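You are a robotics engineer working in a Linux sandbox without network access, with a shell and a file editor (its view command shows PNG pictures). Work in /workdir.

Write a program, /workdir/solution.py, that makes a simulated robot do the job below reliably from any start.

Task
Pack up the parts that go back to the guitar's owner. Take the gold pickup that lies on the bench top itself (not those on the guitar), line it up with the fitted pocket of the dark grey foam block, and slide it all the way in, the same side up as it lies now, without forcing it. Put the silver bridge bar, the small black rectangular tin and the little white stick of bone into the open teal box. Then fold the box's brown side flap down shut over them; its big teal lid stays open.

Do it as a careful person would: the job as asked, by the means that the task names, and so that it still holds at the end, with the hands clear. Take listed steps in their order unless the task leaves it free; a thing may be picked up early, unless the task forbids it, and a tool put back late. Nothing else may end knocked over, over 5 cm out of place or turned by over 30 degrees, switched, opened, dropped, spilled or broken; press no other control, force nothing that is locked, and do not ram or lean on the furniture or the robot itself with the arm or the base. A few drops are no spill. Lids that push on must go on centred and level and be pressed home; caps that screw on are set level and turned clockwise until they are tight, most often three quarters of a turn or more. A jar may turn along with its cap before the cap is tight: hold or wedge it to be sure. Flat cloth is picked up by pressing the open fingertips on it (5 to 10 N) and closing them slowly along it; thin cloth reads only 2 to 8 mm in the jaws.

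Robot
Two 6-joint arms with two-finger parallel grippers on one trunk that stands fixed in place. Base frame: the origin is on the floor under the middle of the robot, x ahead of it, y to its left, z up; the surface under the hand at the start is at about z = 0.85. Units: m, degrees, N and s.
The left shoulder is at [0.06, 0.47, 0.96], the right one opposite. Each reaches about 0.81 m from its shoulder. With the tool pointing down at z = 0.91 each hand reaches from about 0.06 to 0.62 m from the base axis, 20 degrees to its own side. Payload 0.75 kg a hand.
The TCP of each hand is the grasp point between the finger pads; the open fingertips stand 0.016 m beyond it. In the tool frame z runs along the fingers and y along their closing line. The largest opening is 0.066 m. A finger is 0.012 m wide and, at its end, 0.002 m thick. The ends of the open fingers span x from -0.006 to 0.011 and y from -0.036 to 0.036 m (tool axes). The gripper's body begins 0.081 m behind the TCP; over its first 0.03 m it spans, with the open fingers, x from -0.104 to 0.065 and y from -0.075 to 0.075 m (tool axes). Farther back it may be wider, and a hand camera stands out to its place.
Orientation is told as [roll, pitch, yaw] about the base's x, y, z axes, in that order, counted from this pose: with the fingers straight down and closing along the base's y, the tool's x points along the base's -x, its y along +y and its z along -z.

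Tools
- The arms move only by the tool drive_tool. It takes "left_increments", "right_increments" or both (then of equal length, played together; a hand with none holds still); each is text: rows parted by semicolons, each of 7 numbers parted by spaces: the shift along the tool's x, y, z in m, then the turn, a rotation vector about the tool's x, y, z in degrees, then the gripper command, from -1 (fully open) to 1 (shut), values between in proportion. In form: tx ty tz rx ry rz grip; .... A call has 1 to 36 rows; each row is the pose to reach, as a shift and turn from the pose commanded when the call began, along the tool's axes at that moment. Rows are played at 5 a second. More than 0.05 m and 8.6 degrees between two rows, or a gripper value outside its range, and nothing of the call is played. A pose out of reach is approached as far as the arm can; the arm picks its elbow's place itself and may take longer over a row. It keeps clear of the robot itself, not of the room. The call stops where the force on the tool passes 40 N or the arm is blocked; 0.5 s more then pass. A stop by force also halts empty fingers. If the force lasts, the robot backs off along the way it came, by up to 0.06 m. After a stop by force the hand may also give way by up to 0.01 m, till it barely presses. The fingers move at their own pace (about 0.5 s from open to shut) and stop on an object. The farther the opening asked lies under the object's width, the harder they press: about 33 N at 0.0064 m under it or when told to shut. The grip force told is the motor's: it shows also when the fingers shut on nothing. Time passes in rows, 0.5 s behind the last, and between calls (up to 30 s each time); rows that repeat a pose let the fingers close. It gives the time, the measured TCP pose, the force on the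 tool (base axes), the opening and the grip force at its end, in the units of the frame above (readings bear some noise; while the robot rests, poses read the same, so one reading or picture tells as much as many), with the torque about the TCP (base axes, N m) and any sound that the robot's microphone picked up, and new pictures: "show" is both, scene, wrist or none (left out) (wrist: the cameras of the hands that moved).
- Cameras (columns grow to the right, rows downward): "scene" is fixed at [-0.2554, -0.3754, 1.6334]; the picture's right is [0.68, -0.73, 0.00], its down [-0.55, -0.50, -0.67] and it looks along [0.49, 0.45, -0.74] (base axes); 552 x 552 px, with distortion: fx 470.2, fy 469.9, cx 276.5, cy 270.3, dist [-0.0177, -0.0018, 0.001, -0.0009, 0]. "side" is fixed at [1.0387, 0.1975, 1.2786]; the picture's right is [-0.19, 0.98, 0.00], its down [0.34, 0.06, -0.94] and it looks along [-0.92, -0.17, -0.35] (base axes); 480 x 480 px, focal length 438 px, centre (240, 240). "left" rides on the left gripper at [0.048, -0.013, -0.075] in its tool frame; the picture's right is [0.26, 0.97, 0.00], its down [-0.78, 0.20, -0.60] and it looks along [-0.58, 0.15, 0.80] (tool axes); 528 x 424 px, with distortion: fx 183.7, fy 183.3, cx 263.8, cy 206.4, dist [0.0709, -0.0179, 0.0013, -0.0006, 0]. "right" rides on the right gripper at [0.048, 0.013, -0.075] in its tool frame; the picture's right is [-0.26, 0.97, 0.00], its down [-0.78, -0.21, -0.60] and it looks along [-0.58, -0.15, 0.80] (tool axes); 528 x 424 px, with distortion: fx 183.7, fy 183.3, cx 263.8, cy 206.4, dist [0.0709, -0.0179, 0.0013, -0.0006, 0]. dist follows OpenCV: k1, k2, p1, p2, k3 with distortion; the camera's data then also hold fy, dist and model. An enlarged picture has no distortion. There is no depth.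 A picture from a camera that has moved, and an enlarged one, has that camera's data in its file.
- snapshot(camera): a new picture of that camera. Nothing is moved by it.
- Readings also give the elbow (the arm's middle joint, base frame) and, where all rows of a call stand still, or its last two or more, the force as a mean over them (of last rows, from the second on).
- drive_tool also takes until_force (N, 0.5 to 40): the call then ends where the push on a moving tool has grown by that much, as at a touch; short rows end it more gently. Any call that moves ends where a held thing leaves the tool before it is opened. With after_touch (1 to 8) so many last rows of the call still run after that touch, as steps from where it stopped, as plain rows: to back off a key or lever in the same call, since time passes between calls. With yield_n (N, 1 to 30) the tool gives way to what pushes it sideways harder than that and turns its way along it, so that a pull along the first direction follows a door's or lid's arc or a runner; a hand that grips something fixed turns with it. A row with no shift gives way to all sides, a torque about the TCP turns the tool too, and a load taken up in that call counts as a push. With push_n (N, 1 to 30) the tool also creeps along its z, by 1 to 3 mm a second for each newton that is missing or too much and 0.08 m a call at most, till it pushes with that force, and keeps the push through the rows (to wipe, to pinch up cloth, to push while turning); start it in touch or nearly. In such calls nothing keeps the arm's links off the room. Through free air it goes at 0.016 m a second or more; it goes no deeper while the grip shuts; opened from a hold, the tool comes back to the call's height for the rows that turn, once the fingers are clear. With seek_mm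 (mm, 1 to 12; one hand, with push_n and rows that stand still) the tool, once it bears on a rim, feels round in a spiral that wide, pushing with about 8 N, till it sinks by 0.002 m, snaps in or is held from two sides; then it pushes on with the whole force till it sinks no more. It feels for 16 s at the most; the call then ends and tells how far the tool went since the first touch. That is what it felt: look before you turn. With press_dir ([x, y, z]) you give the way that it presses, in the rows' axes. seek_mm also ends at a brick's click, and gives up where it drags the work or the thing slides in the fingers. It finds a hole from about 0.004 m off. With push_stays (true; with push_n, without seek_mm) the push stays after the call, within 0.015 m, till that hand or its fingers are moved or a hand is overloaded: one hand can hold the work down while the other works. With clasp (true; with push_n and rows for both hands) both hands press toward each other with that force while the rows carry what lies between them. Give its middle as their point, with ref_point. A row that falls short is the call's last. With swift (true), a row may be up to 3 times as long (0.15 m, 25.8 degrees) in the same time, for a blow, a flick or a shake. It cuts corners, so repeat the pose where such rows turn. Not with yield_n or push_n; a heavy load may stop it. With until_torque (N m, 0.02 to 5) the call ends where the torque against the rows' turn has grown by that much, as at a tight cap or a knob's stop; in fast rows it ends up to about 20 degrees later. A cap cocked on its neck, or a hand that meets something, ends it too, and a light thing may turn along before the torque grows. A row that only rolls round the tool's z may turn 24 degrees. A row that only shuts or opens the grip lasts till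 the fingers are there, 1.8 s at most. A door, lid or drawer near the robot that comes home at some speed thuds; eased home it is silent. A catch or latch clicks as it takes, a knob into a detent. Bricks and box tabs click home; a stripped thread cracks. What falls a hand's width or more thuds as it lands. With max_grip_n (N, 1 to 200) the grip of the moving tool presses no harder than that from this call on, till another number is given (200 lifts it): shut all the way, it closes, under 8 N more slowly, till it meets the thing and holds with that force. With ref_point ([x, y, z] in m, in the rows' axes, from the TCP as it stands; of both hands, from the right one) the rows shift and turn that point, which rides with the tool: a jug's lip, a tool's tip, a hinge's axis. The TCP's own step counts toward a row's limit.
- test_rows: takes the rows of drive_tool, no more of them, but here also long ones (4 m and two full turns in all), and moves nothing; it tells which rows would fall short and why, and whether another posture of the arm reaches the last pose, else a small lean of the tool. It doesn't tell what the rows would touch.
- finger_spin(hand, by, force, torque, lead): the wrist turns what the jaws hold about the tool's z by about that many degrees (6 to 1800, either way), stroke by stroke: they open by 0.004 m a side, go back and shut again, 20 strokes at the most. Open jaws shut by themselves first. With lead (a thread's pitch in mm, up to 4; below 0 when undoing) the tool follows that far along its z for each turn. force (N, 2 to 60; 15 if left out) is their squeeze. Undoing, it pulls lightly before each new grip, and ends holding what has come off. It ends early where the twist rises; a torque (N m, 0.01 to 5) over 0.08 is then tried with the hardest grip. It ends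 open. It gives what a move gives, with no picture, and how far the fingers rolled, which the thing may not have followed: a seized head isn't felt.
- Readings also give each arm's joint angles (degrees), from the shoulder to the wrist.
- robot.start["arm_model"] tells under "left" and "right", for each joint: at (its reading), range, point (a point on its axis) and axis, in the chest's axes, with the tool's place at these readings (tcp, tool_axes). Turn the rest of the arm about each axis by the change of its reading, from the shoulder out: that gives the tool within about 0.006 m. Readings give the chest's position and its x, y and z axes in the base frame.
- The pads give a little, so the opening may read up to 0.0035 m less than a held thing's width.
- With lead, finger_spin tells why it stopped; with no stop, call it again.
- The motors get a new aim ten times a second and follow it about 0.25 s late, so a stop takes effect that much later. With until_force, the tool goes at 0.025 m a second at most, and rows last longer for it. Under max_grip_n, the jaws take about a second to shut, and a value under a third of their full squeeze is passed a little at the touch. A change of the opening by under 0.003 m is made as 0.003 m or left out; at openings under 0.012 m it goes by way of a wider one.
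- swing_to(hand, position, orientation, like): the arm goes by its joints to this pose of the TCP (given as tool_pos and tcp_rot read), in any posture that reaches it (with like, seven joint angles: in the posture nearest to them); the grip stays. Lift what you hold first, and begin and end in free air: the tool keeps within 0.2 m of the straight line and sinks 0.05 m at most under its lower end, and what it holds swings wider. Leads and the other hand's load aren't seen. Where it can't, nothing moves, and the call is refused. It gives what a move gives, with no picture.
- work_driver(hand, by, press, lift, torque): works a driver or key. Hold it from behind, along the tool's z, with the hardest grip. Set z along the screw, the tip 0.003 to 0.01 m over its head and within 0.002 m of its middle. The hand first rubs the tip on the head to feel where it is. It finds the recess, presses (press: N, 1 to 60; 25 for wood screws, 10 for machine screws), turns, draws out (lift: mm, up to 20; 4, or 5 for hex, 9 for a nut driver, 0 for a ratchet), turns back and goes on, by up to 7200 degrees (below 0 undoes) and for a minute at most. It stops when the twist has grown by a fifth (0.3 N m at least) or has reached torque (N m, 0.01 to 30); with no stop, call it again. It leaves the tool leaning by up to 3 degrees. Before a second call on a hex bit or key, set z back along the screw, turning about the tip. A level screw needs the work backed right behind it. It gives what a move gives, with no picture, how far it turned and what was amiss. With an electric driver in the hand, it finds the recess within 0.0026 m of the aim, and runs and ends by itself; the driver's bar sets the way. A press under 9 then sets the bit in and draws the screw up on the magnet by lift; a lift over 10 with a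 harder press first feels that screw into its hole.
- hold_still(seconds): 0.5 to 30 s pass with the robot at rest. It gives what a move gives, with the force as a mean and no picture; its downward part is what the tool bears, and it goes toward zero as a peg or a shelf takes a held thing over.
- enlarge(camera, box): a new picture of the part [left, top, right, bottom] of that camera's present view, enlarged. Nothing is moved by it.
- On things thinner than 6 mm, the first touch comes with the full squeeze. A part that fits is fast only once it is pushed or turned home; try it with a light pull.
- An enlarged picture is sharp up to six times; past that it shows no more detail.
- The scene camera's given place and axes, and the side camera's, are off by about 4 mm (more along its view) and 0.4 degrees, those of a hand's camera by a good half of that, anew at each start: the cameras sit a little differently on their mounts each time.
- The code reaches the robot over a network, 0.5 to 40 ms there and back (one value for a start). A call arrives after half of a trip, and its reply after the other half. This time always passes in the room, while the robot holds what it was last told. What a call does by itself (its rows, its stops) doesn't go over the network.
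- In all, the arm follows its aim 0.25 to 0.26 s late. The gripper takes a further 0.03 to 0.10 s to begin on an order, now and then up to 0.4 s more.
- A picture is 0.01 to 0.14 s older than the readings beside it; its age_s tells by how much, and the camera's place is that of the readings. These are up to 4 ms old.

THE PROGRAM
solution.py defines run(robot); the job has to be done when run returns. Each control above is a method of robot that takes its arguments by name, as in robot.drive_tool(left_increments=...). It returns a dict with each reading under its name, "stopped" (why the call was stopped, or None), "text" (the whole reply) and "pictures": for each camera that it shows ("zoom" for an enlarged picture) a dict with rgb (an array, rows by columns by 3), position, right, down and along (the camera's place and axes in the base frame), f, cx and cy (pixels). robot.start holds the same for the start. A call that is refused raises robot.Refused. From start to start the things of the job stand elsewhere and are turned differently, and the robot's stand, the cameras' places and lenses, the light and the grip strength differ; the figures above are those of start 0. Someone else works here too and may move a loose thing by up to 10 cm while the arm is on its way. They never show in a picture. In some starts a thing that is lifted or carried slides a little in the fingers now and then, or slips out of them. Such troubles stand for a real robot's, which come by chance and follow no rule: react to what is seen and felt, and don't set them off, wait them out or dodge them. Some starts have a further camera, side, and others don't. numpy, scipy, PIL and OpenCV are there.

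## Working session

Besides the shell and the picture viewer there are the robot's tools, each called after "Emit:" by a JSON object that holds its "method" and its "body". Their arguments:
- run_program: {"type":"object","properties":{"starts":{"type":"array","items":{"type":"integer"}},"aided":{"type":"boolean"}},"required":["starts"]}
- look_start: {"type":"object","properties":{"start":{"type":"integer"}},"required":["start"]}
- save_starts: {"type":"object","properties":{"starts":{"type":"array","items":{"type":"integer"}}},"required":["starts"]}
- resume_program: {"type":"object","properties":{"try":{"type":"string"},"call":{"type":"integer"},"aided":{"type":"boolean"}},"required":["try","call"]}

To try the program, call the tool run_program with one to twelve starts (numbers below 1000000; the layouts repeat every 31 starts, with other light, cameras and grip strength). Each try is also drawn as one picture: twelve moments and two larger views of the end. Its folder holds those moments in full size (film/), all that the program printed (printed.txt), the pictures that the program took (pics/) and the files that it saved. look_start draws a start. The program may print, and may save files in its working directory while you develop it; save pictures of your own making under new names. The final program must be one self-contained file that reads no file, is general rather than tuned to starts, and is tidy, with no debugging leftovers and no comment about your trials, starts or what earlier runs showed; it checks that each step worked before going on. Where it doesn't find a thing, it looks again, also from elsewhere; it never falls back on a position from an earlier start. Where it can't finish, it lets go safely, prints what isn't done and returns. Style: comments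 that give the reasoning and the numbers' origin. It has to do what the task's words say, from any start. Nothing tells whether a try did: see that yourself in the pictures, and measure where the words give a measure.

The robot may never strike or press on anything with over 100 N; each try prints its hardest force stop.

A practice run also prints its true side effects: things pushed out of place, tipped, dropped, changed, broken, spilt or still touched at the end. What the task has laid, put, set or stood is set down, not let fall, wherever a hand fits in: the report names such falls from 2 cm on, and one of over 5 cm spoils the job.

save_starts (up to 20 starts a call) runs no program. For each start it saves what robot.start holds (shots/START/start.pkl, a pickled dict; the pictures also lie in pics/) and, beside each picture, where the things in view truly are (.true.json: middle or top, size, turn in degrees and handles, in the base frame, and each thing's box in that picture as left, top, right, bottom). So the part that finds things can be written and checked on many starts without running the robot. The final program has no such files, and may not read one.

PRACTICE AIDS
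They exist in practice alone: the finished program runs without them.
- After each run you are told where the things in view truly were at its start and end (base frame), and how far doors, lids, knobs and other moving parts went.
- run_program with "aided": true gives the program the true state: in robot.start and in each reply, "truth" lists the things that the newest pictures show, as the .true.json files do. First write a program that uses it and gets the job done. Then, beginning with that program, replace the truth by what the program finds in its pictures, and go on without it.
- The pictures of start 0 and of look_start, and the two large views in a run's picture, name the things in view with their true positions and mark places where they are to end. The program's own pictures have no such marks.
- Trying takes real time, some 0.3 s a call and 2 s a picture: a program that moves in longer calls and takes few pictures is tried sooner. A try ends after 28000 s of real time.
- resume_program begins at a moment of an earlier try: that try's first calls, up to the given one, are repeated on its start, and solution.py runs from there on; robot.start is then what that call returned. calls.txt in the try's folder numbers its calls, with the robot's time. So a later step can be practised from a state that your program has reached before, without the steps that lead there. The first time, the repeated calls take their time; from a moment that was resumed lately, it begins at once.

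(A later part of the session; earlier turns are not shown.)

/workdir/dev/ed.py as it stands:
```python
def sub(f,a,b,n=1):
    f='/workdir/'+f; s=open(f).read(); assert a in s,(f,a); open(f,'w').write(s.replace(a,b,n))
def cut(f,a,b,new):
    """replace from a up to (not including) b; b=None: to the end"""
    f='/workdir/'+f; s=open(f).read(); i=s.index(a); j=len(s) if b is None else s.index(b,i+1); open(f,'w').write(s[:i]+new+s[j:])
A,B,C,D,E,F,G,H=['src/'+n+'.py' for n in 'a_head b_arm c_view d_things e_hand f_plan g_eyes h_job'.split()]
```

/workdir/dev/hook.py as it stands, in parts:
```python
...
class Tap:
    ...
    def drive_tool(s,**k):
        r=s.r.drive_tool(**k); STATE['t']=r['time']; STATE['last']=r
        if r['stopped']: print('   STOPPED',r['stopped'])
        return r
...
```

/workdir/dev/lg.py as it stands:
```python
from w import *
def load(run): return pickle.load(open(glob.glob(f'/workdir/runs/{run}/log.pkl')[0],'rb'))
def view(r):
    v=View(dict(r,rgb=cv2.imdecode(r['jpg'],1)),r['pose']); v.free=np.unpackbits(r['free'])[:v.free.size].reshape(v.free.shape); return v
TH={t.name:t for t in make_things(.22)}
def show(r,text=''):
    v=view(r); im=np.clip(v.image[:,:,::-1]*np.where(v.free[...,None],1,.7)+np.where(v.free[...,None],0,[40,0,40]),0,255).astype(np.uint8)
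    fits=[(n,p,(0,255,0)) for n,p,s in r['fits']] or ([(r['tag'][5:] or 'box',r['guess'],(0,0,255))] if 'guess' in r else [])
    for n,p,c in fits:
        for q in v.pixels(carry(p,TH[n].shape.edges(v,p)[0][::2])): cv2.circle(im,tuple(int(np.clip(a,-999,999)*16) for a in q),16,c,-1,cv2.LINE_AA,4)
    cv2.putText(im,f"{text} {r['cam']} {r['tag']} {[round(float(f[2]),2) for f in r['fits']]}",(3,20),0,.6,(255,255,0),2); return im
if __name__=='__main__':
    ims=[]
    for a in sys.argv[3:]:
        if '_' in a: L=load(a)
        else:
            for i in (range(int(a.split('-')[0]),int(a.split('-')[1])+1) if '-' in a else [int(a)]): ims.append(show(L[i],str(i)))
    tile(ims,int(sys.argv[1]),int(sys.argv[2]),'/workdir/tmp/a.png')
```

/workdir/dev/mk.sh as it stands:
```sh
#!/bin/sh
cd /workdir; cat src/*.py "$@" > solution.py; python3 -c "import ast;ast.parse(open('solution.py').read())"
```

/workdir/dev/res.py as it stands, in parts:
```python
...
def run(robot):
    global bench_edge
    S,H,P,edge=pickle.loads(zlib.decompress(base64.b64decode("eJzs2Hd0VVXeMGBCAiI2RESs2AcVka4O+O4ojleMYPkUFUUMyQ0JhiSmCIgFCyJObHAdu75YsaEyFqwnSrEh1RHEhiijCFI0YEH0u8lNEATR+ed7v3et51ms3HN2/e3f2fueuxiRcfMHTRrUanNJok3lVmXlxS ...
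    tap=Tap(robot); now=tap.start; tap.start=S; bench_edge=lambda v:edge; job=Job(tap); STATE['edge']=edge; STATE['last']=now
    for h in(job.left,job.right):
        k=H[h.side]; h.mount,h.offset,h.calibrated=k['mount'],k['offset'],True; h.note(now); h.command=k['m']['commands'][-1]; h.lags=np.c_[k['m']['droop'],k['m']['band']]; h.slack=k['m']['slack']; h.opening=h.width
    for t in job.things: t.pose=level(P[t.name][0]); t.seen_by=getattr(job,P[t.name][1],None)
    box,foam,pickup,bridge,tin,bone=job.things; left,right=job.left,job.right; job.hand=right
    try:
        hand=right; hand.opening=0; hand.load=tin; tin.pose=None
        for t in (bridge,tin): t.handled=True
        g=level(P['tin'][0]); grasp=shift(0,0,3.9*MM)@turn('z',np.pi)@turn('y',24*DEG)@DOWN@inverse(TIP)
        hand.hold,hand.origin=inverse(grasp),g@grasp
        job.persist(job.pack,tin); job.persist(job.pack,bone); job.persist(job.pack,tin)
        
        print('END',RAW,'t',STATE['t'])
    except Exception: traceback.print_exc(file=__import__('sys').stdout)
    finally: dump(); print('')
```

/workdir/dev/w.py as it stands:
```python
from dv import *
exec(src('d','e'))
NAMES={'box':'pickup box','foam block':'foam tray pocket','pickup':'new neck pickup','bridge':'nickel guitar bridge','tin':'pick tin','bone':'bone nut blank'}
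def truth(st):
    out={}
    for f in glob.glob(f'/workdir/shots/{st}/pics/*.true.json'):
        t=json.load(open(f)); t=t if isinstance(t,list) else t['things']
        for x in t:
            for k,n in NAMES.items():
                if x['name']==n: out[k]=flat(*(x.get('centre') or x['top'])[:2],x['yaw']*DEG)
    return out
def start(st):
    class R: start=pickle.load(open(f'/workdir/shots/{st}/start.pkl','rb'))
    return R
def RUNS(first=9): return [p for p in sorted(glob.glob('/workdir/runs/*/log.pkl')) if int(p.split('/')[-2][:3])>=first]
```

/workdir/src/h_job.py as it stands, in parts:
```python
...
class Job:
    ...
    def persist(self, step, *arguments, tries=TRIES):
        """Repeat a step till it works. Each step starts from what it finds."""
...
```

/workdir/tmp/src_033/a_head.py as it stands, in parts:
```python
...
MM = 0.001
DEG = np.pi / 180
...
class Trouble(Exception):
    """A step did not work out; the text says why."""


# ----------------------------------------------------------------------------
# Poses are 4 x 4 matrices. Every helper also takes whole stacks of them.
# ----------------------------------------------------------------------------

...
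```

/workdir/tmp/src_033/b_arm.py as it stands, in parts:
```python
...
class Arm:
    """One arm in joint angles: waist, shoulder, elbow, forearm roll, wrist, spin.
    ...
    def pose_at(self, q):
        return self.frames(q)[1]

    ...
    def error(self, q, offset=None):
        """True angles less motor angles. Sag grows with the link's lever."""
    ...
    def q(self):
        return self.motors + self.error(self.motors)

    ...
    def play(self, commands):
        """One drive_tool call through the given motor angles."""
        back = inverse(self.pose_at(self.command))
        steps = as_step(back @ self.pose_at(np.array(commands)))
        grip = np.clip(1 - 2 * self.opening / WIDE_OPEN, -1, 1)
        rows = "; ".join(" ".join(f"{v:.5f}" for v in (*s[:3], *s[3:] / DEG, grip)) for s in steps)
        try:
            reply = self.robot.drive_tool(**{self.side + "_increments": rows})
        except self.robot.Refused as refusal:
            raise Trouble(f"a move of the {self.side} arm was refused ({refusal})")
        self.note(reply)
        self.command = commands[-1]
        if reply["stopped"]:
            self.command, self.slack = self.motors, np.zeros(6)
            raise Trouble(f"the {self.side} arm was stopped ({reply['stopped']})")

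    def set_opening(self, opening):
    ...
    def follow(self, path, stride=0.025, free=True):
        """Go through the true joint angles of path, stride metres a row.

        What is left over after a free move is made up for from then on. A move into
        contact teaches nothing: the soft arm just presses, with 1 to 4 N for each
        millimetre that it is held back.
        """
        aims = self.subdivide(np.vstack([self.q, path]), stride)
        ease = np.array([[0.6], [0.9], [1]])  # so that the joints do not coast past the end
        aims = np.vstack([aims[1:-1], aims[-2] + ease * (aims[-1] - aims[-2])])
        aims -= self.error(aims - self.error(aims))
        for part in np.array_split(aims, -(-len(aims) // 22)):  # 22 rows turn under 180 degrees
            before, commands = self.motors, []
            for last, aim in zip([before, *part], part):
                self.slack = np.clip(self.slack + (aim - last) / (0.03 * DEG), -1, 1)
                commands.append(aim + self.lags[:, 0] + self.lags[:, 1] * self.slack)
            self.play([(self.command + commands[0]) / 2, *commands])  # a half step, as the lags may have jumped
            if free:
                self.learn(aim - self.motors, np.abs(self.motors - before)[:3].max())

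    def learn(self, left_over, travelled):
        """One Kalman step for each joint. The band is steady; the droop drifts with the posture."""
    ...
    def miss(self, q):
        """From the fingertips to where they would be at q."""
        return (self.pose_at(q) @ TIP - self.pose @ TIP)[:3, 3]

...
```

```bash
cd /workdir && for s in 133 134 135 136 137 138 139 140 141 142 143 144; do echo "--- $s"; grep -B3 -A1 "STOPPED" runs/039_start$s/printed.txt | cut -c1-190; grep "Trouble" runs/039_start$s/printed.txt | grep -v "was stopped"| cut -c1-150; done; echo; grep -h -A3 "grip 0.0" runs/039_start*/printed.txt | grep "touch miss" | cut -c1-100
```

```text
--- 133
--- 134
  grip 0.0
  touch miss [-1.4 -2.  -6.2] F [13.4, 20.4, 17.6]
== pack ['bone'] t 252.8 cpu 33
   STOPPED stopped in row 4 (right hand): the force on the tool passed its limit at 40 N (the readings are from after the stop); the commanded pose is now the measured one
Trouble: the right arm was stopped (stopped in row 4 (right hand): the force on the tool passed its limit at 40 N (the readings are from after the stop); the commanded pose is now the measur
--- 135
Trouble: the box is not where it was.
--- 136
  [61] flap 124.9 126.1 box err [ 8.2 -5.9  0. ] yaw -0.6
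  grip 0.0
  [62] t359 r spot box 1.00 d[-0.9  1.7  4.9] err [ 7.3 -4.2  4.9] yaw -0.8
   STOPPED stopped in row 7 (right hand): the force on the tool passed its limit at 40 N (the readings are from after the stop); the commanded pose is now the measured one
Trouble: the right arm was stopped (stopped in row 7 (right hand): the force on the tool passed its limit at 40 N (the readings are from after the stop); the commanded pose is now the measur
Trouble: the right hand has no room to take the tin.
--- 137
--- 138
Trouble: the bone is not where it was.
--- 139
--- 140
--- 141
Trouble: the bridge is not where it was.
--- 142
  grip 0.0
  [61] t301 l spot box 0.96 d[0.9 1.  3. ] err [-10.6  -4.4   3. ] yaw -0.9
  contact move miss [-2.3  0.9 -8.6] F [15.1, -27.5, 11.0]
   STOPPED stopped in row 3 (left hand): the force on the tool passed its limit at 40 N (the readings are from after the stop); the commanded pose is now the measured one
Trouble: the left arm was stopped (stopped in row 3 (left hand): the force on the tool passed its limit at 40 N (the readings are from after the stop); the commanded pose is now the measured
   STOPPED stopped in row 4 (left hand): the force on the tool passed its limit at 40 N (the readings are from after the stop); the commanded pose is now the measured one
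Trouble: the left arm was stopped (stopped in row 4 (left hand): the force on the tool passed its limit at 40 N (the readings are from after the stop); the commanded pose is now the measured
   STOPPED stopped in row 4 (left hand): the force on the tool passed its limit at 40 N (the readings are from after the stop); the commanded pose is now the measured one
Trouble: the left arm was stopped (stopped in row 4 (left hand): the force on the tool passed its limit at 40 N (the readings are from after the stop); the commanded pose is now the measured
   STOPPED stopped in row 4 (left hand): the force on the tool passed its limit at 40 N (the readings are from after the stop); the commanded pose is now the measured one
Trouble: the left arm was stopped (stopped in row 4 (left hand): the force on the tool passed its limit at 40 N (the readings are from after the stop); the commanded pose is now the measured
--- 143
  [19] t73 l spot pickup 0.93 d[ 0.1  0.7 -0.6] err [ 1.1 -1.2  1.2] yaw -0.7
  touch miss [-0.7 -0.9  0. ] F [1.3, 0.5, 5.8]
  grip 36.4
   STOPPED stopped in row 7 (left hand): the held thing left the tool; the commanded pose is now the measured one
Trouble: the left arm was stopped (stopped in row 7 (left hand): the held thing left the tool; the commanded pose is now the measured one).
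--
  [24] t94 l spot pickup 0.91 d[ 0.3  0.1 -0.4] err [ 0.8 -1.4  1.1] yaw -0.9
  touch miss [1.  0.  1.4] F [-0.9, 0.7, 5.0]
  grip 36.4
   STOPPED stopped in row 6 (left hand): the held thing left the tool; the commanded pose is now the measured one
Trouble: the left arm was stopped (stopped in row 6 (left hand): the held thing left the tool; the commanded pose is now the measured one).
--- 144

  touch miss [-1.4 -1.9 -5.9] F [0.7, 3.5, 17.3]
  touch miss [-1.4 -2.  -6.2] F [13.4, 20.4, 17.6]
  touch miss [-1.  -1.2 -6.1] F [-4.0, -2.8, 11.3]
  touch miss [-3.2 -2.2 -8.5] F [-2.2, -6.6, 22.8]
  touch miss [-1.8 -1.9 -6.9] F [4.7, 8.6, 21.2]
  touch miss [-1.5 -1.7 -4.9] F [-0.6, 2.7, 16.7]
  touch miss [-2.  -1.4 -6.5] F [11.9, 12.7, 18.4]
  touch miss [-1.4 -1.5 -3.9] F [1.9, 6.6, 19.1]
  touch miss [-1.1 -2.2 -3.6] F [2.2, 1.6, 12.7]
  touch miss [-2.6 -2.1 -3.4] F [-17.3, -19.5, 2.5]
  touch miss [-1.  -1.7 -6. ] F [-8.7, -11.1, 7.3]
  touch miss [-1.6 -0.8 -5.6] F [8.9, 18.7, 18.6]
  touch miss [-1.5 -1.5 -6.4] F [7.4, 8.6, 17.2]
```

```bash
cd /workdir && cat > dev/stops.py <<'E'
from lg import *
np.set_printoptions(suppress=True,precision=1,linewidth=200)
run=sys.argv[1]; t0,t1=map(float,sys.argv[2:4]); st=int(run.split('start')[1])
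R=start(st%31); A={s:Arm(R,s) for s in('left','right')}
for m in pickle.load(open(f'/workdir/runs/{run}/moves.pkl','rb')):
    if t0<=m['t']<=t1: print(m['t'],m['side'][0],len(m['commands']),'q',m['motors']/DEG,'cmd-q',(m['commands'][-1]-m['motors'])/DEG,'pos',A[m['side']].pose_at(m['motors'])[:3,3]/MM,'F',m['F'])
E
python3 dev/stops.py 039_start142 298 340; awk '$2>300' runs/039_start142/calls.txt | head -30 | tr '\n' ';'; tail -60 runs/039_start142/printed.txt | grep -v '^ *$' | tail -8 | cut -c1-200; echo; python3 dev/stops.py 039_start134 240 270; echo;  python3 dev/stops.py 039_start136 352 392
```

```text
298.7 l 2 q [-53.4  45.4  36.   -9.7  78.9  12.6] cmd-q [-0.2  0.4 -0.1  0.1  0.   0.1] pos [ 380.3  -16.  1034. ] F [2.8, -2.2, 4.6]
301.1 l 9 q [-53.6  39.6  52.9   1.1  77.4  49.7] cmd-q [-0.2 -1.8  0.5  0.4 -0.3 -0. ] pos [377.2  46.  986. ] F [17.0, -22.1, 4.8]
303.3 l 8 q [-53.5  39.7  58.2   1.4  71.9  49.1] cmd-q [ 0.1  0.4  0.7 -0.  -0.7  0.1] pos [377.5  48.1 957.6] F [2.8, -4.9, 6.8]
306.9 l 14 q [-58.6  53.4  33.    2.1  83.1  43.9] cmd-q [-0.2  0.2  0.3  0.1 -0.3 -0.3] pos [369.2 -22.5 965. ] F [-0.4, 1.9, 2.5]
310.0 l 13 q [-60.5  60.5  27.5   2.6  80.7  41.8] cmd-q [-0.2 -1.2  1.4  0.1 -0.9 -0.1] pos [365.3 -52.6 925.3] F [15.1, -27.5, 11.0]
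311.3 l 4 q [-60.5  60.4  27.6   2.6  80.6  41.8] cmd-q [-0.2 -1.1  1.3  0.  -0.8 -0.1] pos [365.3 -52.7 925.4] F [14.7, -24.7, 9.0]
313.3 l 7 q [-60.6  59.3  23.5   2.8  86.2  41.8] cmd-q [-0.1 -2.5 -0.1  0.   0.  -0.1] pos [362.4 -46.8 957.5] F [-1.1, 2.7, -9.7]
314.6 l 2 q [-60.6  59.4  22.    2.9  87.2  41.8] cmd-q [-0.1 -2.5  1.4 -0.1 -0.9 -0.1] pos [362.8 -47.3 965.2] F [0.1, 0.2, -5.7]
316.5 l 2 q [-60.3  58.1  22.7   2.2  86.9  40. ] cmd-q [ 0.   0.  -0.1 -0.   0.   0. ] pos [362.6 -45.9 974.1] F [-4.6, 9.8, -0.9]
317.5 l 2 q [-60.3  58.1  22.7   2.2  87.   40. ] cmd-q [ 0. -0. -0. -0.  0.  0.] pos [362.6 -46.  974. ] F [-4.7, 9.3, -0.8]
319.5 l 2 q [-59.7  56.5  24.9   0.9  85.7  36.8] cmd-q [ 0.1 -0.1 -0.1 -0.2  0.1 -0.1] pos [363.9 -43.  978.3] F [-14.5, 23.1, -5.9]
320.5 l 2 q [-59.7  56.6  24.9   0.9  85.7  36.7] cmd-q [ 0.1 -0.1 -0.1 -0.2  0.1 -0.1] pos [363.8 -43.1 978.3] F [-13.5, 22.9, -4.9]
322.7 l 2 q [-58.2  54.5  26.3  -1.8  85.1  30.5] cmd-q [ 0.  -0.1  0.2 -0.3 -0.  -0.1] pos [367.4 -37.9 991.7] F [-16.5, 24.8, -6.9]
323.6 l 2 q [-58.2  54.5  26.2  -1.8  85.2  30.5] cmd-q [ 0.  -0.2  0.3 -0.3 -0.1 -0.1] pos [367.4 -38.  991.8] F [-13.6, 23.4, -6.8]
325.7 l 2 q [-57.3  52.   29.6  -3.3  82.9  26.3] cmd-q [ 0.1 -0.2  0.2 -0.1 -0.1 -0.2] pos [ 369.6  -33.8 1000.1] F [-15.6, 26.1, -9.3]
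326.7 l 2 q [-57.3  52.   29.6  -3.2  82.9  26.3] cmd-q [ 0.2 -0.2  0.2 -0.2 -0.1 -0.1] pos [ 369.6  -34.  1000.2] F [-14.5, 24.2, -8.3]
328.4 l 6 q [-53.6  47.3  32.8  -9.8  81.4  12.9] cmd-q [ 0.4 -3.   1.4 -0.2 -0.9 -0.3] pos [ 378.9  -19.5 1032.5] F [21.3, -28.7, 10.4]
332.9 l 15 q [-23.   13.6  65.9  -4.1  90.5  12.3] cmd-q [ 0.3 -2.5  1.5  0.5 -0.2 -0.3] pos [ 423.8  299.9 1116. ] F [17.1, -7.8, 7.2]
336.3 l 14 q [  7.3 -19.9  99.7   2.3  99.1  11.8] cmd-q [-0.1 -1.5  0.7  0.6  0.5 -0.7] pos [ 252.3  502.5 1100.7] F [11.4, 0.2, 7.7]
337.2 l 2 q [  7.3 -19.9  99.8   2.3  99.1  11.7] cmd-q [-0.1 -1.5  0.6  0.6  0.5 -0.6] pos [ 252.   502.6 1100.4] F [11.0, 1.4, 7.9]
170 301.1 s drive_tool;171 301.1 s enlarge;172 303.3 s drive_tool;173 306.9 s drive_tool;174 310.0 s drive_tool;175 311.3 s drive_tool;176 313.3 s drive_tool;177 314.6 s drive_tool;178 315.6 s drive_tool;179 316.5 s drive_tool;180 317.5 s drive_tool;181 318.6 s drive_tool;182 319.5 s drive_tool;183 320.5 s drive_tool;184 321.8 s drive_tool;185 322.7 s drive_tool;186 323.6 s drive_tool;187 324.8 s drive_tool;188 325.7 s drive_tool;189 326.7 s drive_tool;190 328.4 s drive_tool;191 328.4 s enlarge;192 332.9 s drive_tool;193 336.3 s drive_tool;194 337.2 s drive_tool;   STOPPED stopped in row 4 (left hand): the force on the tool passed its limit at 40 N (the readings are from after the stop); the commanded pose is now the measured one
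Trouble: the left arm was stopped (stopped in row 4 (left hand): the force on the tool passed its limit at 40 N (the readings are from after the stop); the commanded pose is now the measured one).
   STOPPED stopped in row 4 (left hand): the force on the tool passed its limit at 40 N (the readings are from after the stop); the commanded pose is now the measured one
Trouble: the left arm was stopped (stopped in row 4 (left hand): the force on the tool passed its limit at 40 N (the readings are from after the stop); the commanded pose is now the measured one).
   truth box flap -0.0
  [62] flap 1.1 -0.0 box err [-11.6  -4.3   0. ] yaw -0.7
== park [] t 328.4 cpu 36
UNDONE [] {'pu': ([0.854, 0.884], 0), 'fz': 0.854, 'box flap': -0.0, 'box lid': 118.4, 'pick tin lid': -0.0} t 337.2

240.7 r 7 q [53.6 58.  41.  -3.7 96.5 33.7] cmd-q [-0.2 -2.3  0.8  0.6 -0.3  0.3] pos [368.5 -73.1 883.4] F [19.4, 26.5, -1.4]
242.0 r 4 q [53.6 57.9 41.1 -4.  96.6 33.9] cmd-q [-0.2 -2.4  0.3  0.6 -0.1 -0. ] pos [368.9 -74.2 884.1] F [7.9, 10.5, -6.0]
243.3 r 4 q [53.5 57.6 40.9 -3.8 96.8 33.8] cmd-q [-0.2 -2.2 -0.1  0.7 -0.4 -0.2] pos [369.2 -73.8 887.2] F [-3.2, -2.9, -8.1]
244.6 r 4 q [53.4 57.7 40.7 -3.6 96.4 33.4] cmd-q [-0.1 -0.1  1.   0.5 -0.3  0. ] pos [370.6 -72.6 886.6] F [1.6, 3.2, 3.4]
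246.0 r 4 q [53.5 58.1 40.9 -3.9 97.2 33.6] cmd-q [ 0.2 -0.4  0.9  0.5 -0.8  0.2] pos [368.3 -76.  883.2] F [-9.2, -14.6, -0.3]
247.7 r 6 q [53.5 57.1 43.7 -3.9 93.7 33.9] cmd-q [-0.  -1.9  1.5  0.7 -1.1  0.1] pos [368.9 -74.6 877.3] F [16.9, 22.5, 3.9]
249.4 r 6 q [53.5 56.9 44.2 -3.9 93.2 33.9] cmd-q [-0.2  0.7  1.3  0.8 -0.7 -0.2] pos [369.  -74.9 876.3] F [13.4, 20.4, 17.6]
251.5 r 8 q [ 53.9  59.8  29.4  -3.8 105.   33.6] cmd-q [ 0.   0.3 -0.5  0.5  0.3 -0.2] pos [374.1 -61.6 924.5] F [-18.5, -25.8, -5.4]
252.8 r 2 q [ 53.9  60.6  28.   -3.8 106.   33.4] cmd-q [ 0.  -0.4  0.9  0.5 -0.6 -0.1] pos [374.4 -60.8 924.5] F [-6.8, -9.0, 0.0]
257.4 r 15 q [24.3 63.6 16.4 -0.8 92.8  3.6] cmd-q [-0.3 -1.   2.   0.3 -1.3 -0.3] pos [ 602.8 -227.8  949.6] F [-13.4, -4.9, -0.8]
259.6 r 2 q [22.  62.8 18.  -0.6 91.6  1.2] cmd-q [-0.2  0.2  0.5  0.2 -0.8 -0. ] pos [ 612.2 -249.2  949.3] F [-19.5, -8.7, -4.7]
262.2 r 10 q [19.9 24.4 81.4 -0.8 71.6 -1. ] cmd-q [-0.6 -0.6 -0.   0.2 -0.2 -0.8] pos [ 459.5 -328.4  957. ] F [17.7, 7.4, 2.0]
263.6 r 2 q [19.8 24.4 81.5 -0.8 71.6 -1. ] cmd-q [-0.6 -0.6 -0.1  0.2 -0.2 -0.8] pos [ 459.3 -328.6  957.1] F [6.8, 3.3, -3.0]
267.1 r 15 q [ 19.8  27.   80.5  -0.5  71.1 -80.3] cmd-q [-0.4  1.1 -0.5  0.1 -0.4 -0.6] pos [ 464.8 -325.9  942.8] F [-16.4, -6.6, -4.4]
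269.6 r 9 q [ 19.8  30.5  85.8  -0.5  62.4 -80.8] cmd-q [-0.3  1.4  0.  -0.2 -0.3 -0.2] pos [ 463.9 -325.9  891.1] F [4.3, 1.3, 6.0]

354.1 r 13 q [ 56.2  12.8  84.2 -12.4  67.1  13. ] cmd-q [ 0.  -1.6  0.4  0.2 -0.2  0.2] pos [ 327.2 -142.3 1033.4] F [10.8, 14.6, 4.1]
356.6 r 2 q [ 56.2  12.8  84.3 -12.4  67.1  13. ] cmd-q [ 0.  -1.6  0.3  0.2 -0.2  0.2] pos [ 327.  -142.5 1033.4] F [6.0, 8.8, 1.5]
359.3 r 11 q [38.  59.1 18.2 13.4 96.2 23.5] cmd-q [-0.3 -0.3  0.7  0.5 -0.5 -0.1] pos [485.8 -78.5 989.7] F [-28.4, -21.7, -10.2]
362.8 r 2 q [38.1 57.5 28.6 13.5 88.4 22. ] cmd-q [-0.   0.1 -0.6  0.1  0.4 -0. ] pos [484.7 -78.1 951.3] F [18.0, 13.4, 6.0]
365.8 r 12 q [ 56.3  11.4  85.  -11.9  67.   12.4] cmd-q [ 0.2 -0.8  0.1 -0.2  0.  -0.2] pos [ 322.7 -145.  1038.5] F [11.3, 14.4, 5.3]
368.1 r 2 q [ 56.4  11.2  85.4 -12.3  66.7  12.5] cmd-q [ 0.1 -0.6 -0.3  0.3  0.3 -0.2] pos [ 322.5 -145.8 1038.4] F [8.8, 10.3, 2.8]
370.6 r 10 q [38.9 52.  29.1 13.2 92.4 23.3] cmd-q [-0.3  1.4 -1.3  0.2  0.6  0.3] pos [ 466.7  -83.3 1001. ] F [-27.3, -21.0, -10.4]
373.3 r 7 q [38.6 51.9 36.  13.8 86.1 21.6] cmd-q [-0.1 -1.2  0.5 -0.1 -0.5 -0. ] pos [469.3 -82.7 967.1] F [23.1, 19.4, 5.9]
378.4 r 23 q [42.8 35.7 71.9 14.  64.7 21.5] cmd-q [ 0.3  2.   0.9  0.1 -0.9 -0.1] pos [ 392.  -102.8  925.2] F [0.6, -1.5, 17.2]
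379.7 r 4 q [42.8 35.7 71.9 14.1 64.6 21.3] cmd-q [ 0.3  2.   0.8  0.  -0.7  0.1] pos [ 392.2 -102.5  925.2] F [0.7, -2.2, 16.3]
381.7 r 7 q [41.8 32.4 69.7 13.7 70.  21.7] cmd-q [-0.1 -1.1 -0.9 -0.2  0.4  0.2] pos [ 392.3 -112.8  962.6] F [-0.8, 1.7, -9.0]
383.0 r 2 q [41.8 32.4 69.5 13.6 70.1 21.7] cmd-q [-0.1 -1.  -0.8 -0.1  0.4  0.2] pos [ 392.7 -112.8  963.6] F [-0.9, 0.3, -8.7]
385.3 r 9 q [ 56.5  12.5  84.7 -12.7  67.1  13.3] cmd-q [-0.1 -0.8  0.   0.1 -0.1 -0.5] pos [ 325.1 -143.6 1033.1] F [11.3, 15.4, 6.0]
391.0 r 20 q [ -9.6 -20.1  99.8   3.4 101.6 -12. ] cmd-q [ 2.1 -0.1 -0.  -1.1  0.5  2.2] pos [ 244.9 -489.6 1101.6] F [11.3, 0.3, 8.0]
391.9 r 2 q [ -9.6 -20.2  99.8   3.4 101.6 -12. ] cmd-q [ 2.1 -0.1 -0.1 -1.1  0.5  2.2] pos [ 244.7 -489.6 1101.4] F [10.9, 0.3, 6.5]
```

```bash
cd /workdir && cat > tmp/body.py <<'E'
hand=job.hand=left; q0=hand.q.copy(); m=np.array([-53.6,47.3,32.8,-9.8,81.4,12.9])*DEG; q1=m+hand.error(m)
for stride in (.025,.012,.006,.025,.012,.006):
    for goal in (q1,q0):
        n=0
        for _ in range(8):
            try: hand.follow([goal],stride); break
            except Trouble: n+=1
        print('stride',stride,'stops',n,'t',STATE['t'])
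E
python3 dev/mkres.py 039_start142 177 @tmp/body.py && sed -i "s/finally: dump(); print('')/finally: print('')/" dev/res.py && sed "s/if r\['stopped'\]: print('   STOPPED',r\['stopped'\])/pass/" dev/hook.py > tmp/hookq.py && dev/mk.sh tmp/hookq.py dev/res.py
```

```text
(no output)
```

Emit:
{"method": "resume_program", "body": {"try": "039_start142", "call": 177, "aided": true}}

```text
start 142: the program ran to its end; ended at 371 s after 34 calls; force stops 22, the hardest at 40 N; side effects: none; picture: runs/040_start142/film.png
truly, at the start (base frame, m): new neck pickup middle [0.429, 0.387, 0.865], turned -121.0 degrees; foam tray pocket top [0.334, 0.166, 0.854], turned -79.0 degrees; nickel guitar bridge middle [0.26, -0.102, 0.857], turned 92.0 degrees; pickup box top [0.385, -0.066, 0.853], turned -97.0 degrees; pick tin middle [0.446, -0.281, 0.854], turned -116.0 degrees; bone nut blank middle [0.409, -0.386, 0.854], turned 114.0 degrees; box flap middle [0.395, 0.016, 0.932], turned to 126.0 degrees (shut 0.0, open 170.0); box lid middle [0.487, -0.079, 0.974], turned to 118.2 degrees (shut 0.0, open 175.0); foam tray middle [0.337, 0.168, 0.862], turned -79.0 degrees; pickup box middle [0.385, -0.066, 0.878], turned -97.0 degrees; pick tin lid middle [0.445, -0.281, 0.86], turned to -0.0 degrees (shut 0.0, open 120.0); guitar pick middle [0.496, -0.25, 0.851], turned -80.0 degrees; gold control knob middle [0.502, -0.065, 0.857], turned -90.0 degrees; gold control knob middle [0.498, 0.172, 0.857], turned -90.0 degrees; guitar pick middle [0.496, -0.321, 0.851], turned 40.0 degrees; gold control knob middle [0.52, 0.21, 0.857], turned -90.0 degrees
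truly, at the end (base frame, m): new neck pickup middle [0.339, 0.175, 0.869], turned -78.0 degrees; foam tray pocket top [0.339, 0.174, 0.854], turned -78.0 degrees; nickel guitar bridge middle [0.385, -0.039, 0.86], turned 172.0 degrees; pick tin middle [0.406, -0.083, 0.857], turned -97.0 degrees; box flap middle [0.39, -0.035, 0.907], turned to -0.0 degrees (shut 0.0, open 170.0); pickup box middle [0.386, -0.069, 0.878], turned -97.0 degrees; pick tin lid middle [0.405, -0.083, 0.863], turned to -0.0 degrees (shut 0.0, open 120.0); box lid middle [0.488, -0.082, 0.974], turned to 118.4 degrees (shut 0.0, open 175.0); gold control knob middle [0.502, -0.065, 0.857], turned -90.0 degrees; foam tray middle [0.342, 0.176, 0.862], turned -78.0 degrees; guitar pick middle [0.496, -0.25, 0.851], turned -80.0 degrees; gold control knob middle [0.498, 0.172, 0.857], turned -90.0 degrees; gold control knob middle [0.52, 0.21, 0.857], turned -90.0 degrees; guitar pick middle [0.496, -0.321, 0.851], turned 40.0 degrees; tone link middle [0.647, 0.147, 0.905]; earth braid middle [0.691, 0.072, 0.918]
truly, parts that move: box flap turns from 0 (shut) to 170 (open) degrees: 126 at the start, -0 to 126.1 on the way, -0 at the end; box lid turns from 0 (shut) to 175 (open) degrees: 118.2 at the start, 118.2 to 118.4 on the way, 118.4 at the end; pick tin lid turns from 0 (shut) to 120 (open) degrees: -0 at the start, -0 to -0 on the way, -0 at the end; neck tone pot shaft turns from 0 (shut) to 300 (open) degrees: 95 at the start, 95 to 95 on the way, 95 at the end; meter key slides from 0 (shut) to 2 (open) mm: -0 at the start, -0 to -0 on the way, -0 at the end; vibrato arm turns from 0 (shut) to 130 (open) degrees: 0 at the start, 0 to 0 on the way, 0 at the end
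stride 0.025 stops 3 t 320.0
stride 0.025 stops 0 t 322.3
stride 0.012 stops 4 t 328.8
stride 0.012 stops 0 t 331.3
stride 0.006 stops 4 t 338.9
stride 0.006 stops 0 t 342.9
stride 0.025 stops 2 t 347.1
stride 0.025 stops 0 t 349.5
stride 0.012 stops 4 t 356.0
stride 0.012 stops 0 t 358.6
stride 0.006 stops 5 t 367.2
stride 0.006 stops 0 t 370.9
END {'pu': ([0.854, 0.884], 0), 'fz': 0.854, 'box flap': -0.0, 'pick tin lid': -0.0, 'box lid': 118.4} t 370.9
```

```bash
cd /workdir/dev && python3 - <<'E'
from ed import *
sub(A,'''    """A step did not work out; the text says why."""
''','''    """A step did not work out; the text says why."""


class Overload(Trouble):
    """A move was stopped because the force on the tool read too high."""
''')
sub(B,'''            raise Trouble(f"the {self.side} arm was stopped ({reply['stopped']})")
''','''            kind = Overload if "passed its limit" in reply["stopped"] else Trouble
            raise kind(f"the {self.side} arm was stopped ({reply['stopped']})")
''')
sub(B,'''        for part in np.array_split(aims, -(-len(aims) // 22)):  # 22 rows turn under 180 degrees
            before, commands = self.motors, []
            for last, aim in zip([before, *part], part):
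                self.slack = np.clip(self.slack + (aim - last) / (0.03 * DEG), -1, 1)
                commands.append(aim + self.lags[:, 0] + self.lags[:, 1] * self.slack)
            self.play([(self.command + commands[0]) / 2, *commands])  # a half step, as the lags may have jumped
            if free:
                self.learn(aim - self.motors, np.abs(self.motors - before)[:3].max())
''','''        while len(aims):
            before, part = self.motors, np.array_split(aims, -(-len(aims) // 22))[0]  # under 180 degrees a call
            try:
                self.track(part, free)
                aims = aims[len(part):]
            except Overload:
                # With the elbow nearly straight, the joints' friction alone can read as 40 N.
                # Unlike an obstacle it lets the arm make headway, so only then does it go on.
                passed = np.linalg.norm([before, *part] - self.motors, axis=1).argmin()
                aims = aims[min(passed, len(aims) - 1):]
                headway = np.linalg.norm(aims[0] - before) - np.linalg.norm(aims[0] - self.motors)
                if self.motors[2] > 40 * DEG or headway < 0.3 * DEG:
                    raise

    def track(self, aims, free):
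        """Bring the motors through these angles, commanding beyond each by as much as they lag."""
        before, commands = self.motors, []
        for last, aim in zip([before, *aims], aims):
            self.slack = np.clip(self.slack + (aim - last) / (0.03 * DEG), -1, 1)
            commands.append(aim + self.lags[:, 0] + self.lags[:, 1] * self.slack)
        self.play([(self.command + commands[0]) / 2, *commands])  # a half step, as the lags may have jumped
        if free:
            self.learn(aims[-1] - self.motors, np.abs(self.motors - before)[:3].max())
''')
E
cd .. && awk 'length>118' src/*.py; cat > tmp/body.py <<'E'
hand=job.hand=left; q0=hand.q.copy(); m=np.array([-53.6,47.3,32.8,-9.8,81.4,12.9])*DEG; q1=m+hand.error(m)
for stride in (.025,.012,.006,.003):
    for goal in (q1,q0):
        n=0
        for _ in range(8):
            try: hand.follow([goal],stride); break
            except Trouble as e: n+=1; print(str(e)[:100])
        print('stride',stride,'troubles',n,'t',STATE['t'],hand.miss(goal)/MM)
hand.follow([q1])
print(job.persist(job.fold_flap), job.persist(job.park))
E
python3 dev/mkres.py 039_start142 177 @tmp/body.py && dev/mk.sh tmp/hookq.py dev/res.py
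```

```text
(no output)
```

Emit:
{"method": "resume_program", "body": {"try": "039_start142", "call": 177, "aided": true}}

```text
start 142: the program ran to its end; ended at 375 s after 33 calls; force stops 17, the hardest at 40 N; side effects: none; picture: runs/041_start142/film.png
truly, at the start (base frame, m): new neck pickup middle [0.429, 0.387, 0.865], turned -121.0 degrees; foam tray pocket top [0.334, 0.166, 0.854], turned -79.0 degrees; nickel guitar bridge middle [0.26, -0.102, 0.857], turned 92.0 degrees; pickup box top [0.385, -0.066, 0.853], turned -97.0 degrees; pick tin middle [0.446, -0.281, 0.854], turned -116.0 degrees; bone nut blank middle [0.409, -0.386, 0.854], turned 114.0 degrees; box flap middle [0.395, 0.016, 0.932], turned to 126.0 degrees (shut 0.0, open 170.0); box lid middle [0.487, -0.079, 0.974], turned to 118.2 degrees (shut 0.0, open 175.0); foam tray middle [0.337, 0.168, 0.862], turned -79.0 degrees; pickup box middle [0.385, -0.066, 0.878], turned -97.0 degrees; pick tin lid middle [0.445, -0.281, 0.86], turned to -0.0 degrees (shut 0.0, open 120.0); guitar pick middle [0.496, -0.25, 0.851], turned -80.0 degrees; gold control knob middle [0.502, -0.065, 0.857], turned -90.0 degrees; gold control knob middle [0.498, 0.172, 0.857], turned -90.0 degrees; guitar pick middle [0.496, -0.321, 0.851], turned 40.0 degrees; gold control knob middle [0.52, 0.21, 0.857], turned -90.0 degrees
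truly, at the end (base frame, m): new neck pickup middle [0.339, 0.175, 0.869], turned -78.0 degrees; foam tray pocket top [0.339, 0.174, 0.854], turned -78.0 degrees; bone nut blank middle [0.365, -0.075, 0.857], turned 82.0 degrees; box flap middle [0.39, -0.035, 0.907], turned to -0.0 degrees (shut 0.0, open 170.0); felt oil dauber middle [0.51, 0.43, 0.877], turned -55.0 degrees; felt polishing block middle [0.525, 0.515, 0.864], turned -114.0 degrees; soldering block middle [0.52, -0.485, 0.859], turned -90.0 degrees; oil pad tin middle [0.53, 0.61, 0.856], turned -90.0 degrees; guitar pick middle [0.496, -0.321, 0.851], turned 40.0 degrees; foam tray middle [0.342, 0.176, 0.862], turned -78.0 degrees; brass wool tip cleaner middle [0.55, -0.67, 0.863], turned -90.0 degrees; guitar pick middle [0.496, -0.25, 0.851], turned -80.0 degrees; gold control knob middle [0.535, 0.28, 0.857], turned -90.0 degrees; guitar pick middle [0.592, -0.38, 0.853], turned 110.0 degrees; soldering iron middle [0.619, -0.57, 0.898], turned 180.0 degrees; meter key middle [0.642, 0.508, 0.875], slid to -0.0 (shut 0.0, open 0.002)
truly, parts that move: box flap turns from 0 (shut) to 170 (open) degrees: 126 at the start, -0 to 126 on the way, -0 at the end; box lid turns from 0 (shut) to 175 (open) degrees: 118.2 at the start, 118.2 to 118.4 on the way, 118.4 at the end; pick tin lid turns from 0 (shut) to 120 (open) degrees: -0 at the start, -0 to -0 on the way, -0 at the end; vibrato arm turns from 0 (shut) to 130 (open) degrees: 0 at the start, 0 to 0 on the way, 0 at the end; bridge tone pot shaft turns from 0 (shut) to 300 (open) degrees: 205 at the start, 205 to 205 on the way, 205 at the end; neck tone pot shaft turns from 0 (shut) to 300 (open) degrees: 95 at the start, 95 to 95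 on the way, 95 at the end; meter key slides from 0 (shut) to 2 (open) mm: -0 at the start, -0 to -0 on the way, -0 at the end
stride 0.025 troubles 0 t 318.8 [1.6 2.3 3.7]
stride 0.025 troubles 0 t 321.2 [-1.4  0.5 -1.4]
stride 0.012 troubles 0 t 326.5 [ 0.5 -0.6  0.5]
stride 0.012 troubles 0 t 329.0 [-0.1 -2.4 -1.1]
stride 0.006 troubles 0 t 335.9 [ 0.3  0.1 -0.9]
stride 0.006 troubles 0 t 339.7 [ 0.5  0.2 -3.2]
stride 0.003 troubles 0 t 351.8 [-0.3  1.1  2.4]
stride 0.003 troubles 0 t 358.7 [ 0.1  0.2 -0.2]
== fold_flap [] t 363.9 cpu 1
  [0] flap 1.7 -0.0 box err [-11.6  -5.1   0. ] yaw -0.9
== park [] t 366.1 cpu 2
True True
END {'pu': ([0.854, 0.884], 0), 'fz': 0.854, 'box flap': -0.0, 'pick tin lid': -0.0, 'box lid': 118.4} t 374.6
```

```bash
cd /workdir && dev/mk.sh && wc -l solution.py && awk 'length>118' solution.py; grep -n -i -E "truth|pickle|open\(|print\(|debug|todo|start [0-9]|trial|earlier run|import " solution.py; python3 -m pyflakes solution.py 2>&1 | head; grep -n "#" solution.py | grep -v -- "-----" | sed 's/^\([0-9]*\):.*# /\1: /' | head -150; cp solution.py tmp/solution_final1.py
```

```text
1730 solution.py
11:import numpy as np
12:import cv2
13:from scipy.optimize import least_squares
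14:from scipy.spatial.transform import Rotation
1705:                print(f"Trouble: {trouble}.")
1730:    print("Not done: " + "; ".join(undone) + "." if undone else "Done.")
python3.13: No module named pyflakes
16: height of the bench top
31: Poses are 4 x 4 matrices. Every helper also takes whole stacks of them.
80: of a cube
81: the tool at roll, pitch, yaw = 0
82: the middle between the fingertips, in the tool frame
86: The arm
96: The told ranges less a margin; elbow and wrist stay clear of straight,
97: where the robot could flip into another posture.
100: Friction holds a joint about this far behind its command, whichever way it goes.
102: Usual size of the six joint offsets and of the shoulder's and elbow's sag.
116: A motor rests droop + band * slack short of its command; slack is the way it went last.
118: droop and band, for each joint
120: for each thing looked at to calibrate: where it was thought to be, and the looks
212: so that the joints do not coast past the end
216: under 180 degrees a call
221: With the elbow nearly straight, the joints' friction alone can read as 40 N.
222: Unlike an obstacle it lets the arm make headway, so only then does it go on.
235: a half step, as the lags may have jumped
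298: Pictures, and fitting the edges of a known shape to them
316: 0 where something is in the way
356: sharp up to six times
367: A paint says how the logarithms of red, green and blue rise on stepping onto a face,
368: in either of two ways. Steps of logarithms do not change with exposure or colour
369: cast. The weights make a clear edge come to about 1.
372: the floor behind it may be darker still
374: the card's inside may be lit to white
375: gold is greener than the bench's wooden edge
377: black is no darker than teal, but less green
378: a mirror may be either
405: face and paint; last: background
443: half pixels; a far search looks for broad steps, not for print
453: grey levels a pixel
457: Silver's spots are far clearer than its outline and must not draw it inward.
459: Gold has inner edges close to its outline: take the first change of hue from outside.
466: the leaning toward near edges has shifted the peak: climb back
487: Gauss-Newton steps with Cauchy weights
494: Neighbouring points share their errors: about five count as one.
519: The silver bar is best told by its dark spots: contrast in every direction at once.
526: within a patch the same edges show
554: The things, in mm, measured in enlarged pictures. Each has its origin on the
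555: bench under its middle, x along its length.
595: from the hand, for a close look
599: not found yet, or in a hand
600: the hand whose camera gave the pose
601: once it has been in a hand it may lie any way up
621: The box's flap hinges on its -x wall and its lid on its +y wall.
647: The foam's origin is under the middle of its pocket.
692: from the bench's edge up to the guitar and its mat
707: The hand: its bulk, its camera, and getting about without touching anything
710: Sections of a finger in the tool frame, mm: z, x from, x to, thickness.
728: the fingers' rail
729: the bracket opposite the camera
730: the camera
731: the wrist
733: the guitar and the tools that lie behind the work
760: whether much of the last picture was blown out by the bench's glare
761: The thing in the fingers, its pose in the tool frame, and the tool's pose as it was taken.
849: to spare memory
902: A load stays over the bare bench, where it can be taken up again should it slip.
941: Choosing how to take, seat, set down and fold. Each plan weighs many tool
942: paths and gives back the one that leans least and has room and reach.
945: the fingers open this much wider than the thing
946: and this much to let go of it
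947: a first lift, which keeps a part below the overhang of lid and flap
948: Where each part is to lie in the box (x, y, yaw; x toward the wall farthest from the arm).
949: Apart, they leave room for the fingers.
951: heights of an approach, along the tool
965: The fingers cannot enter the pocket, so they leave the pickup's lowest 9 mm free.
966: Where the foam shields its flanks, the spine on its back can still be pinched.
979: beside the spine a fingertip may dent the foam
1006: What counts is the room above where it ends, up to the height of the hand's body.
1026: Inward from the pocket's corner and above the rim (mm), share of the tilt.
1061: of its middle, once let go
1062: how far its ends stray
1064: The load stays 5 mm from the walls, and the fingers cross the rim well inside it.
1070: at worst a fingertip may brush a part that lies in the box already
1102: changing hands has to be worth it
1106: The fingers' backs slope, and so does a hand that leans over the flap: both would bear down on it.
1109: the flap itself is to be touched
1123: Finding the things
1126: shares of a thing's edges that are found
1159: a dropped pickup may lean on the foam
1188: in pixels
1199: A thing with two like ends keeps the end that it had ahead.
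1206: A poor fit may have caught a wrong edge: start it again from close by.
1229: a few edges tell that it has stayed put
1242: the seen height of a broad thing tells what error the arm has left
1313: The box's walls can pass for a half-shut flap, so the angles in between need better
1314: evidence. Seen edge-on, a flap cannot be told from the rim at all.
1328: The job
1331: Views for calibration: share of the usual distance, and outward lean, sideways lean and spin in degrees.
1335: the angle of a flap that lies flat is measured to about 2 degrees
1344: only one hand is over the work at a time
1346: ---- Getting ready
1373: a dark thing behind the fingers can blot out their edges
1385: nothing low may be approached before the tall lid is found
1397: it may have been moved, or a look was wrong
1415: ---- Looking
1440: it is moved by 10 cm at the most, and seldom bounces farther
1447: in it, and under its lid and flap
1463: glare swallows a light part, but not from all sides
1487: From close above, the fingers may hide the box's rim, and its floor's edges may pass for it.
1494: nothing is carried about on a search
1506: ---- Taking and letting go
1516: about 10 N
1537: then what it leans on hides part of it from here
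1539: in glare the last look stands
1548: the pads give by up to 3.5 mm
1571: ---- The steps
1583: Only a look from straight above tells how a pickup lies in the pocket's mouth.
1594: it has slid too far in the fingers: take it afresh
1599: the camera sees pocket and pickup together, so its own errors cancel
1609: drawn out again, the pickup could lift the block with it
1624: what fell into the box gets one try at being laid down properly
1638: the pads pinch its overhanging lid, which lifts if the tin slides in them
1671: a moment for the fold to set
1677: ---- Trying again
1687: shut on something that it should not hold
1693: out of the camera's way
1715: all three are seen closely first, so that taking one does not knock another
1717: The second round looks at each part once more before the flap hides it.
```

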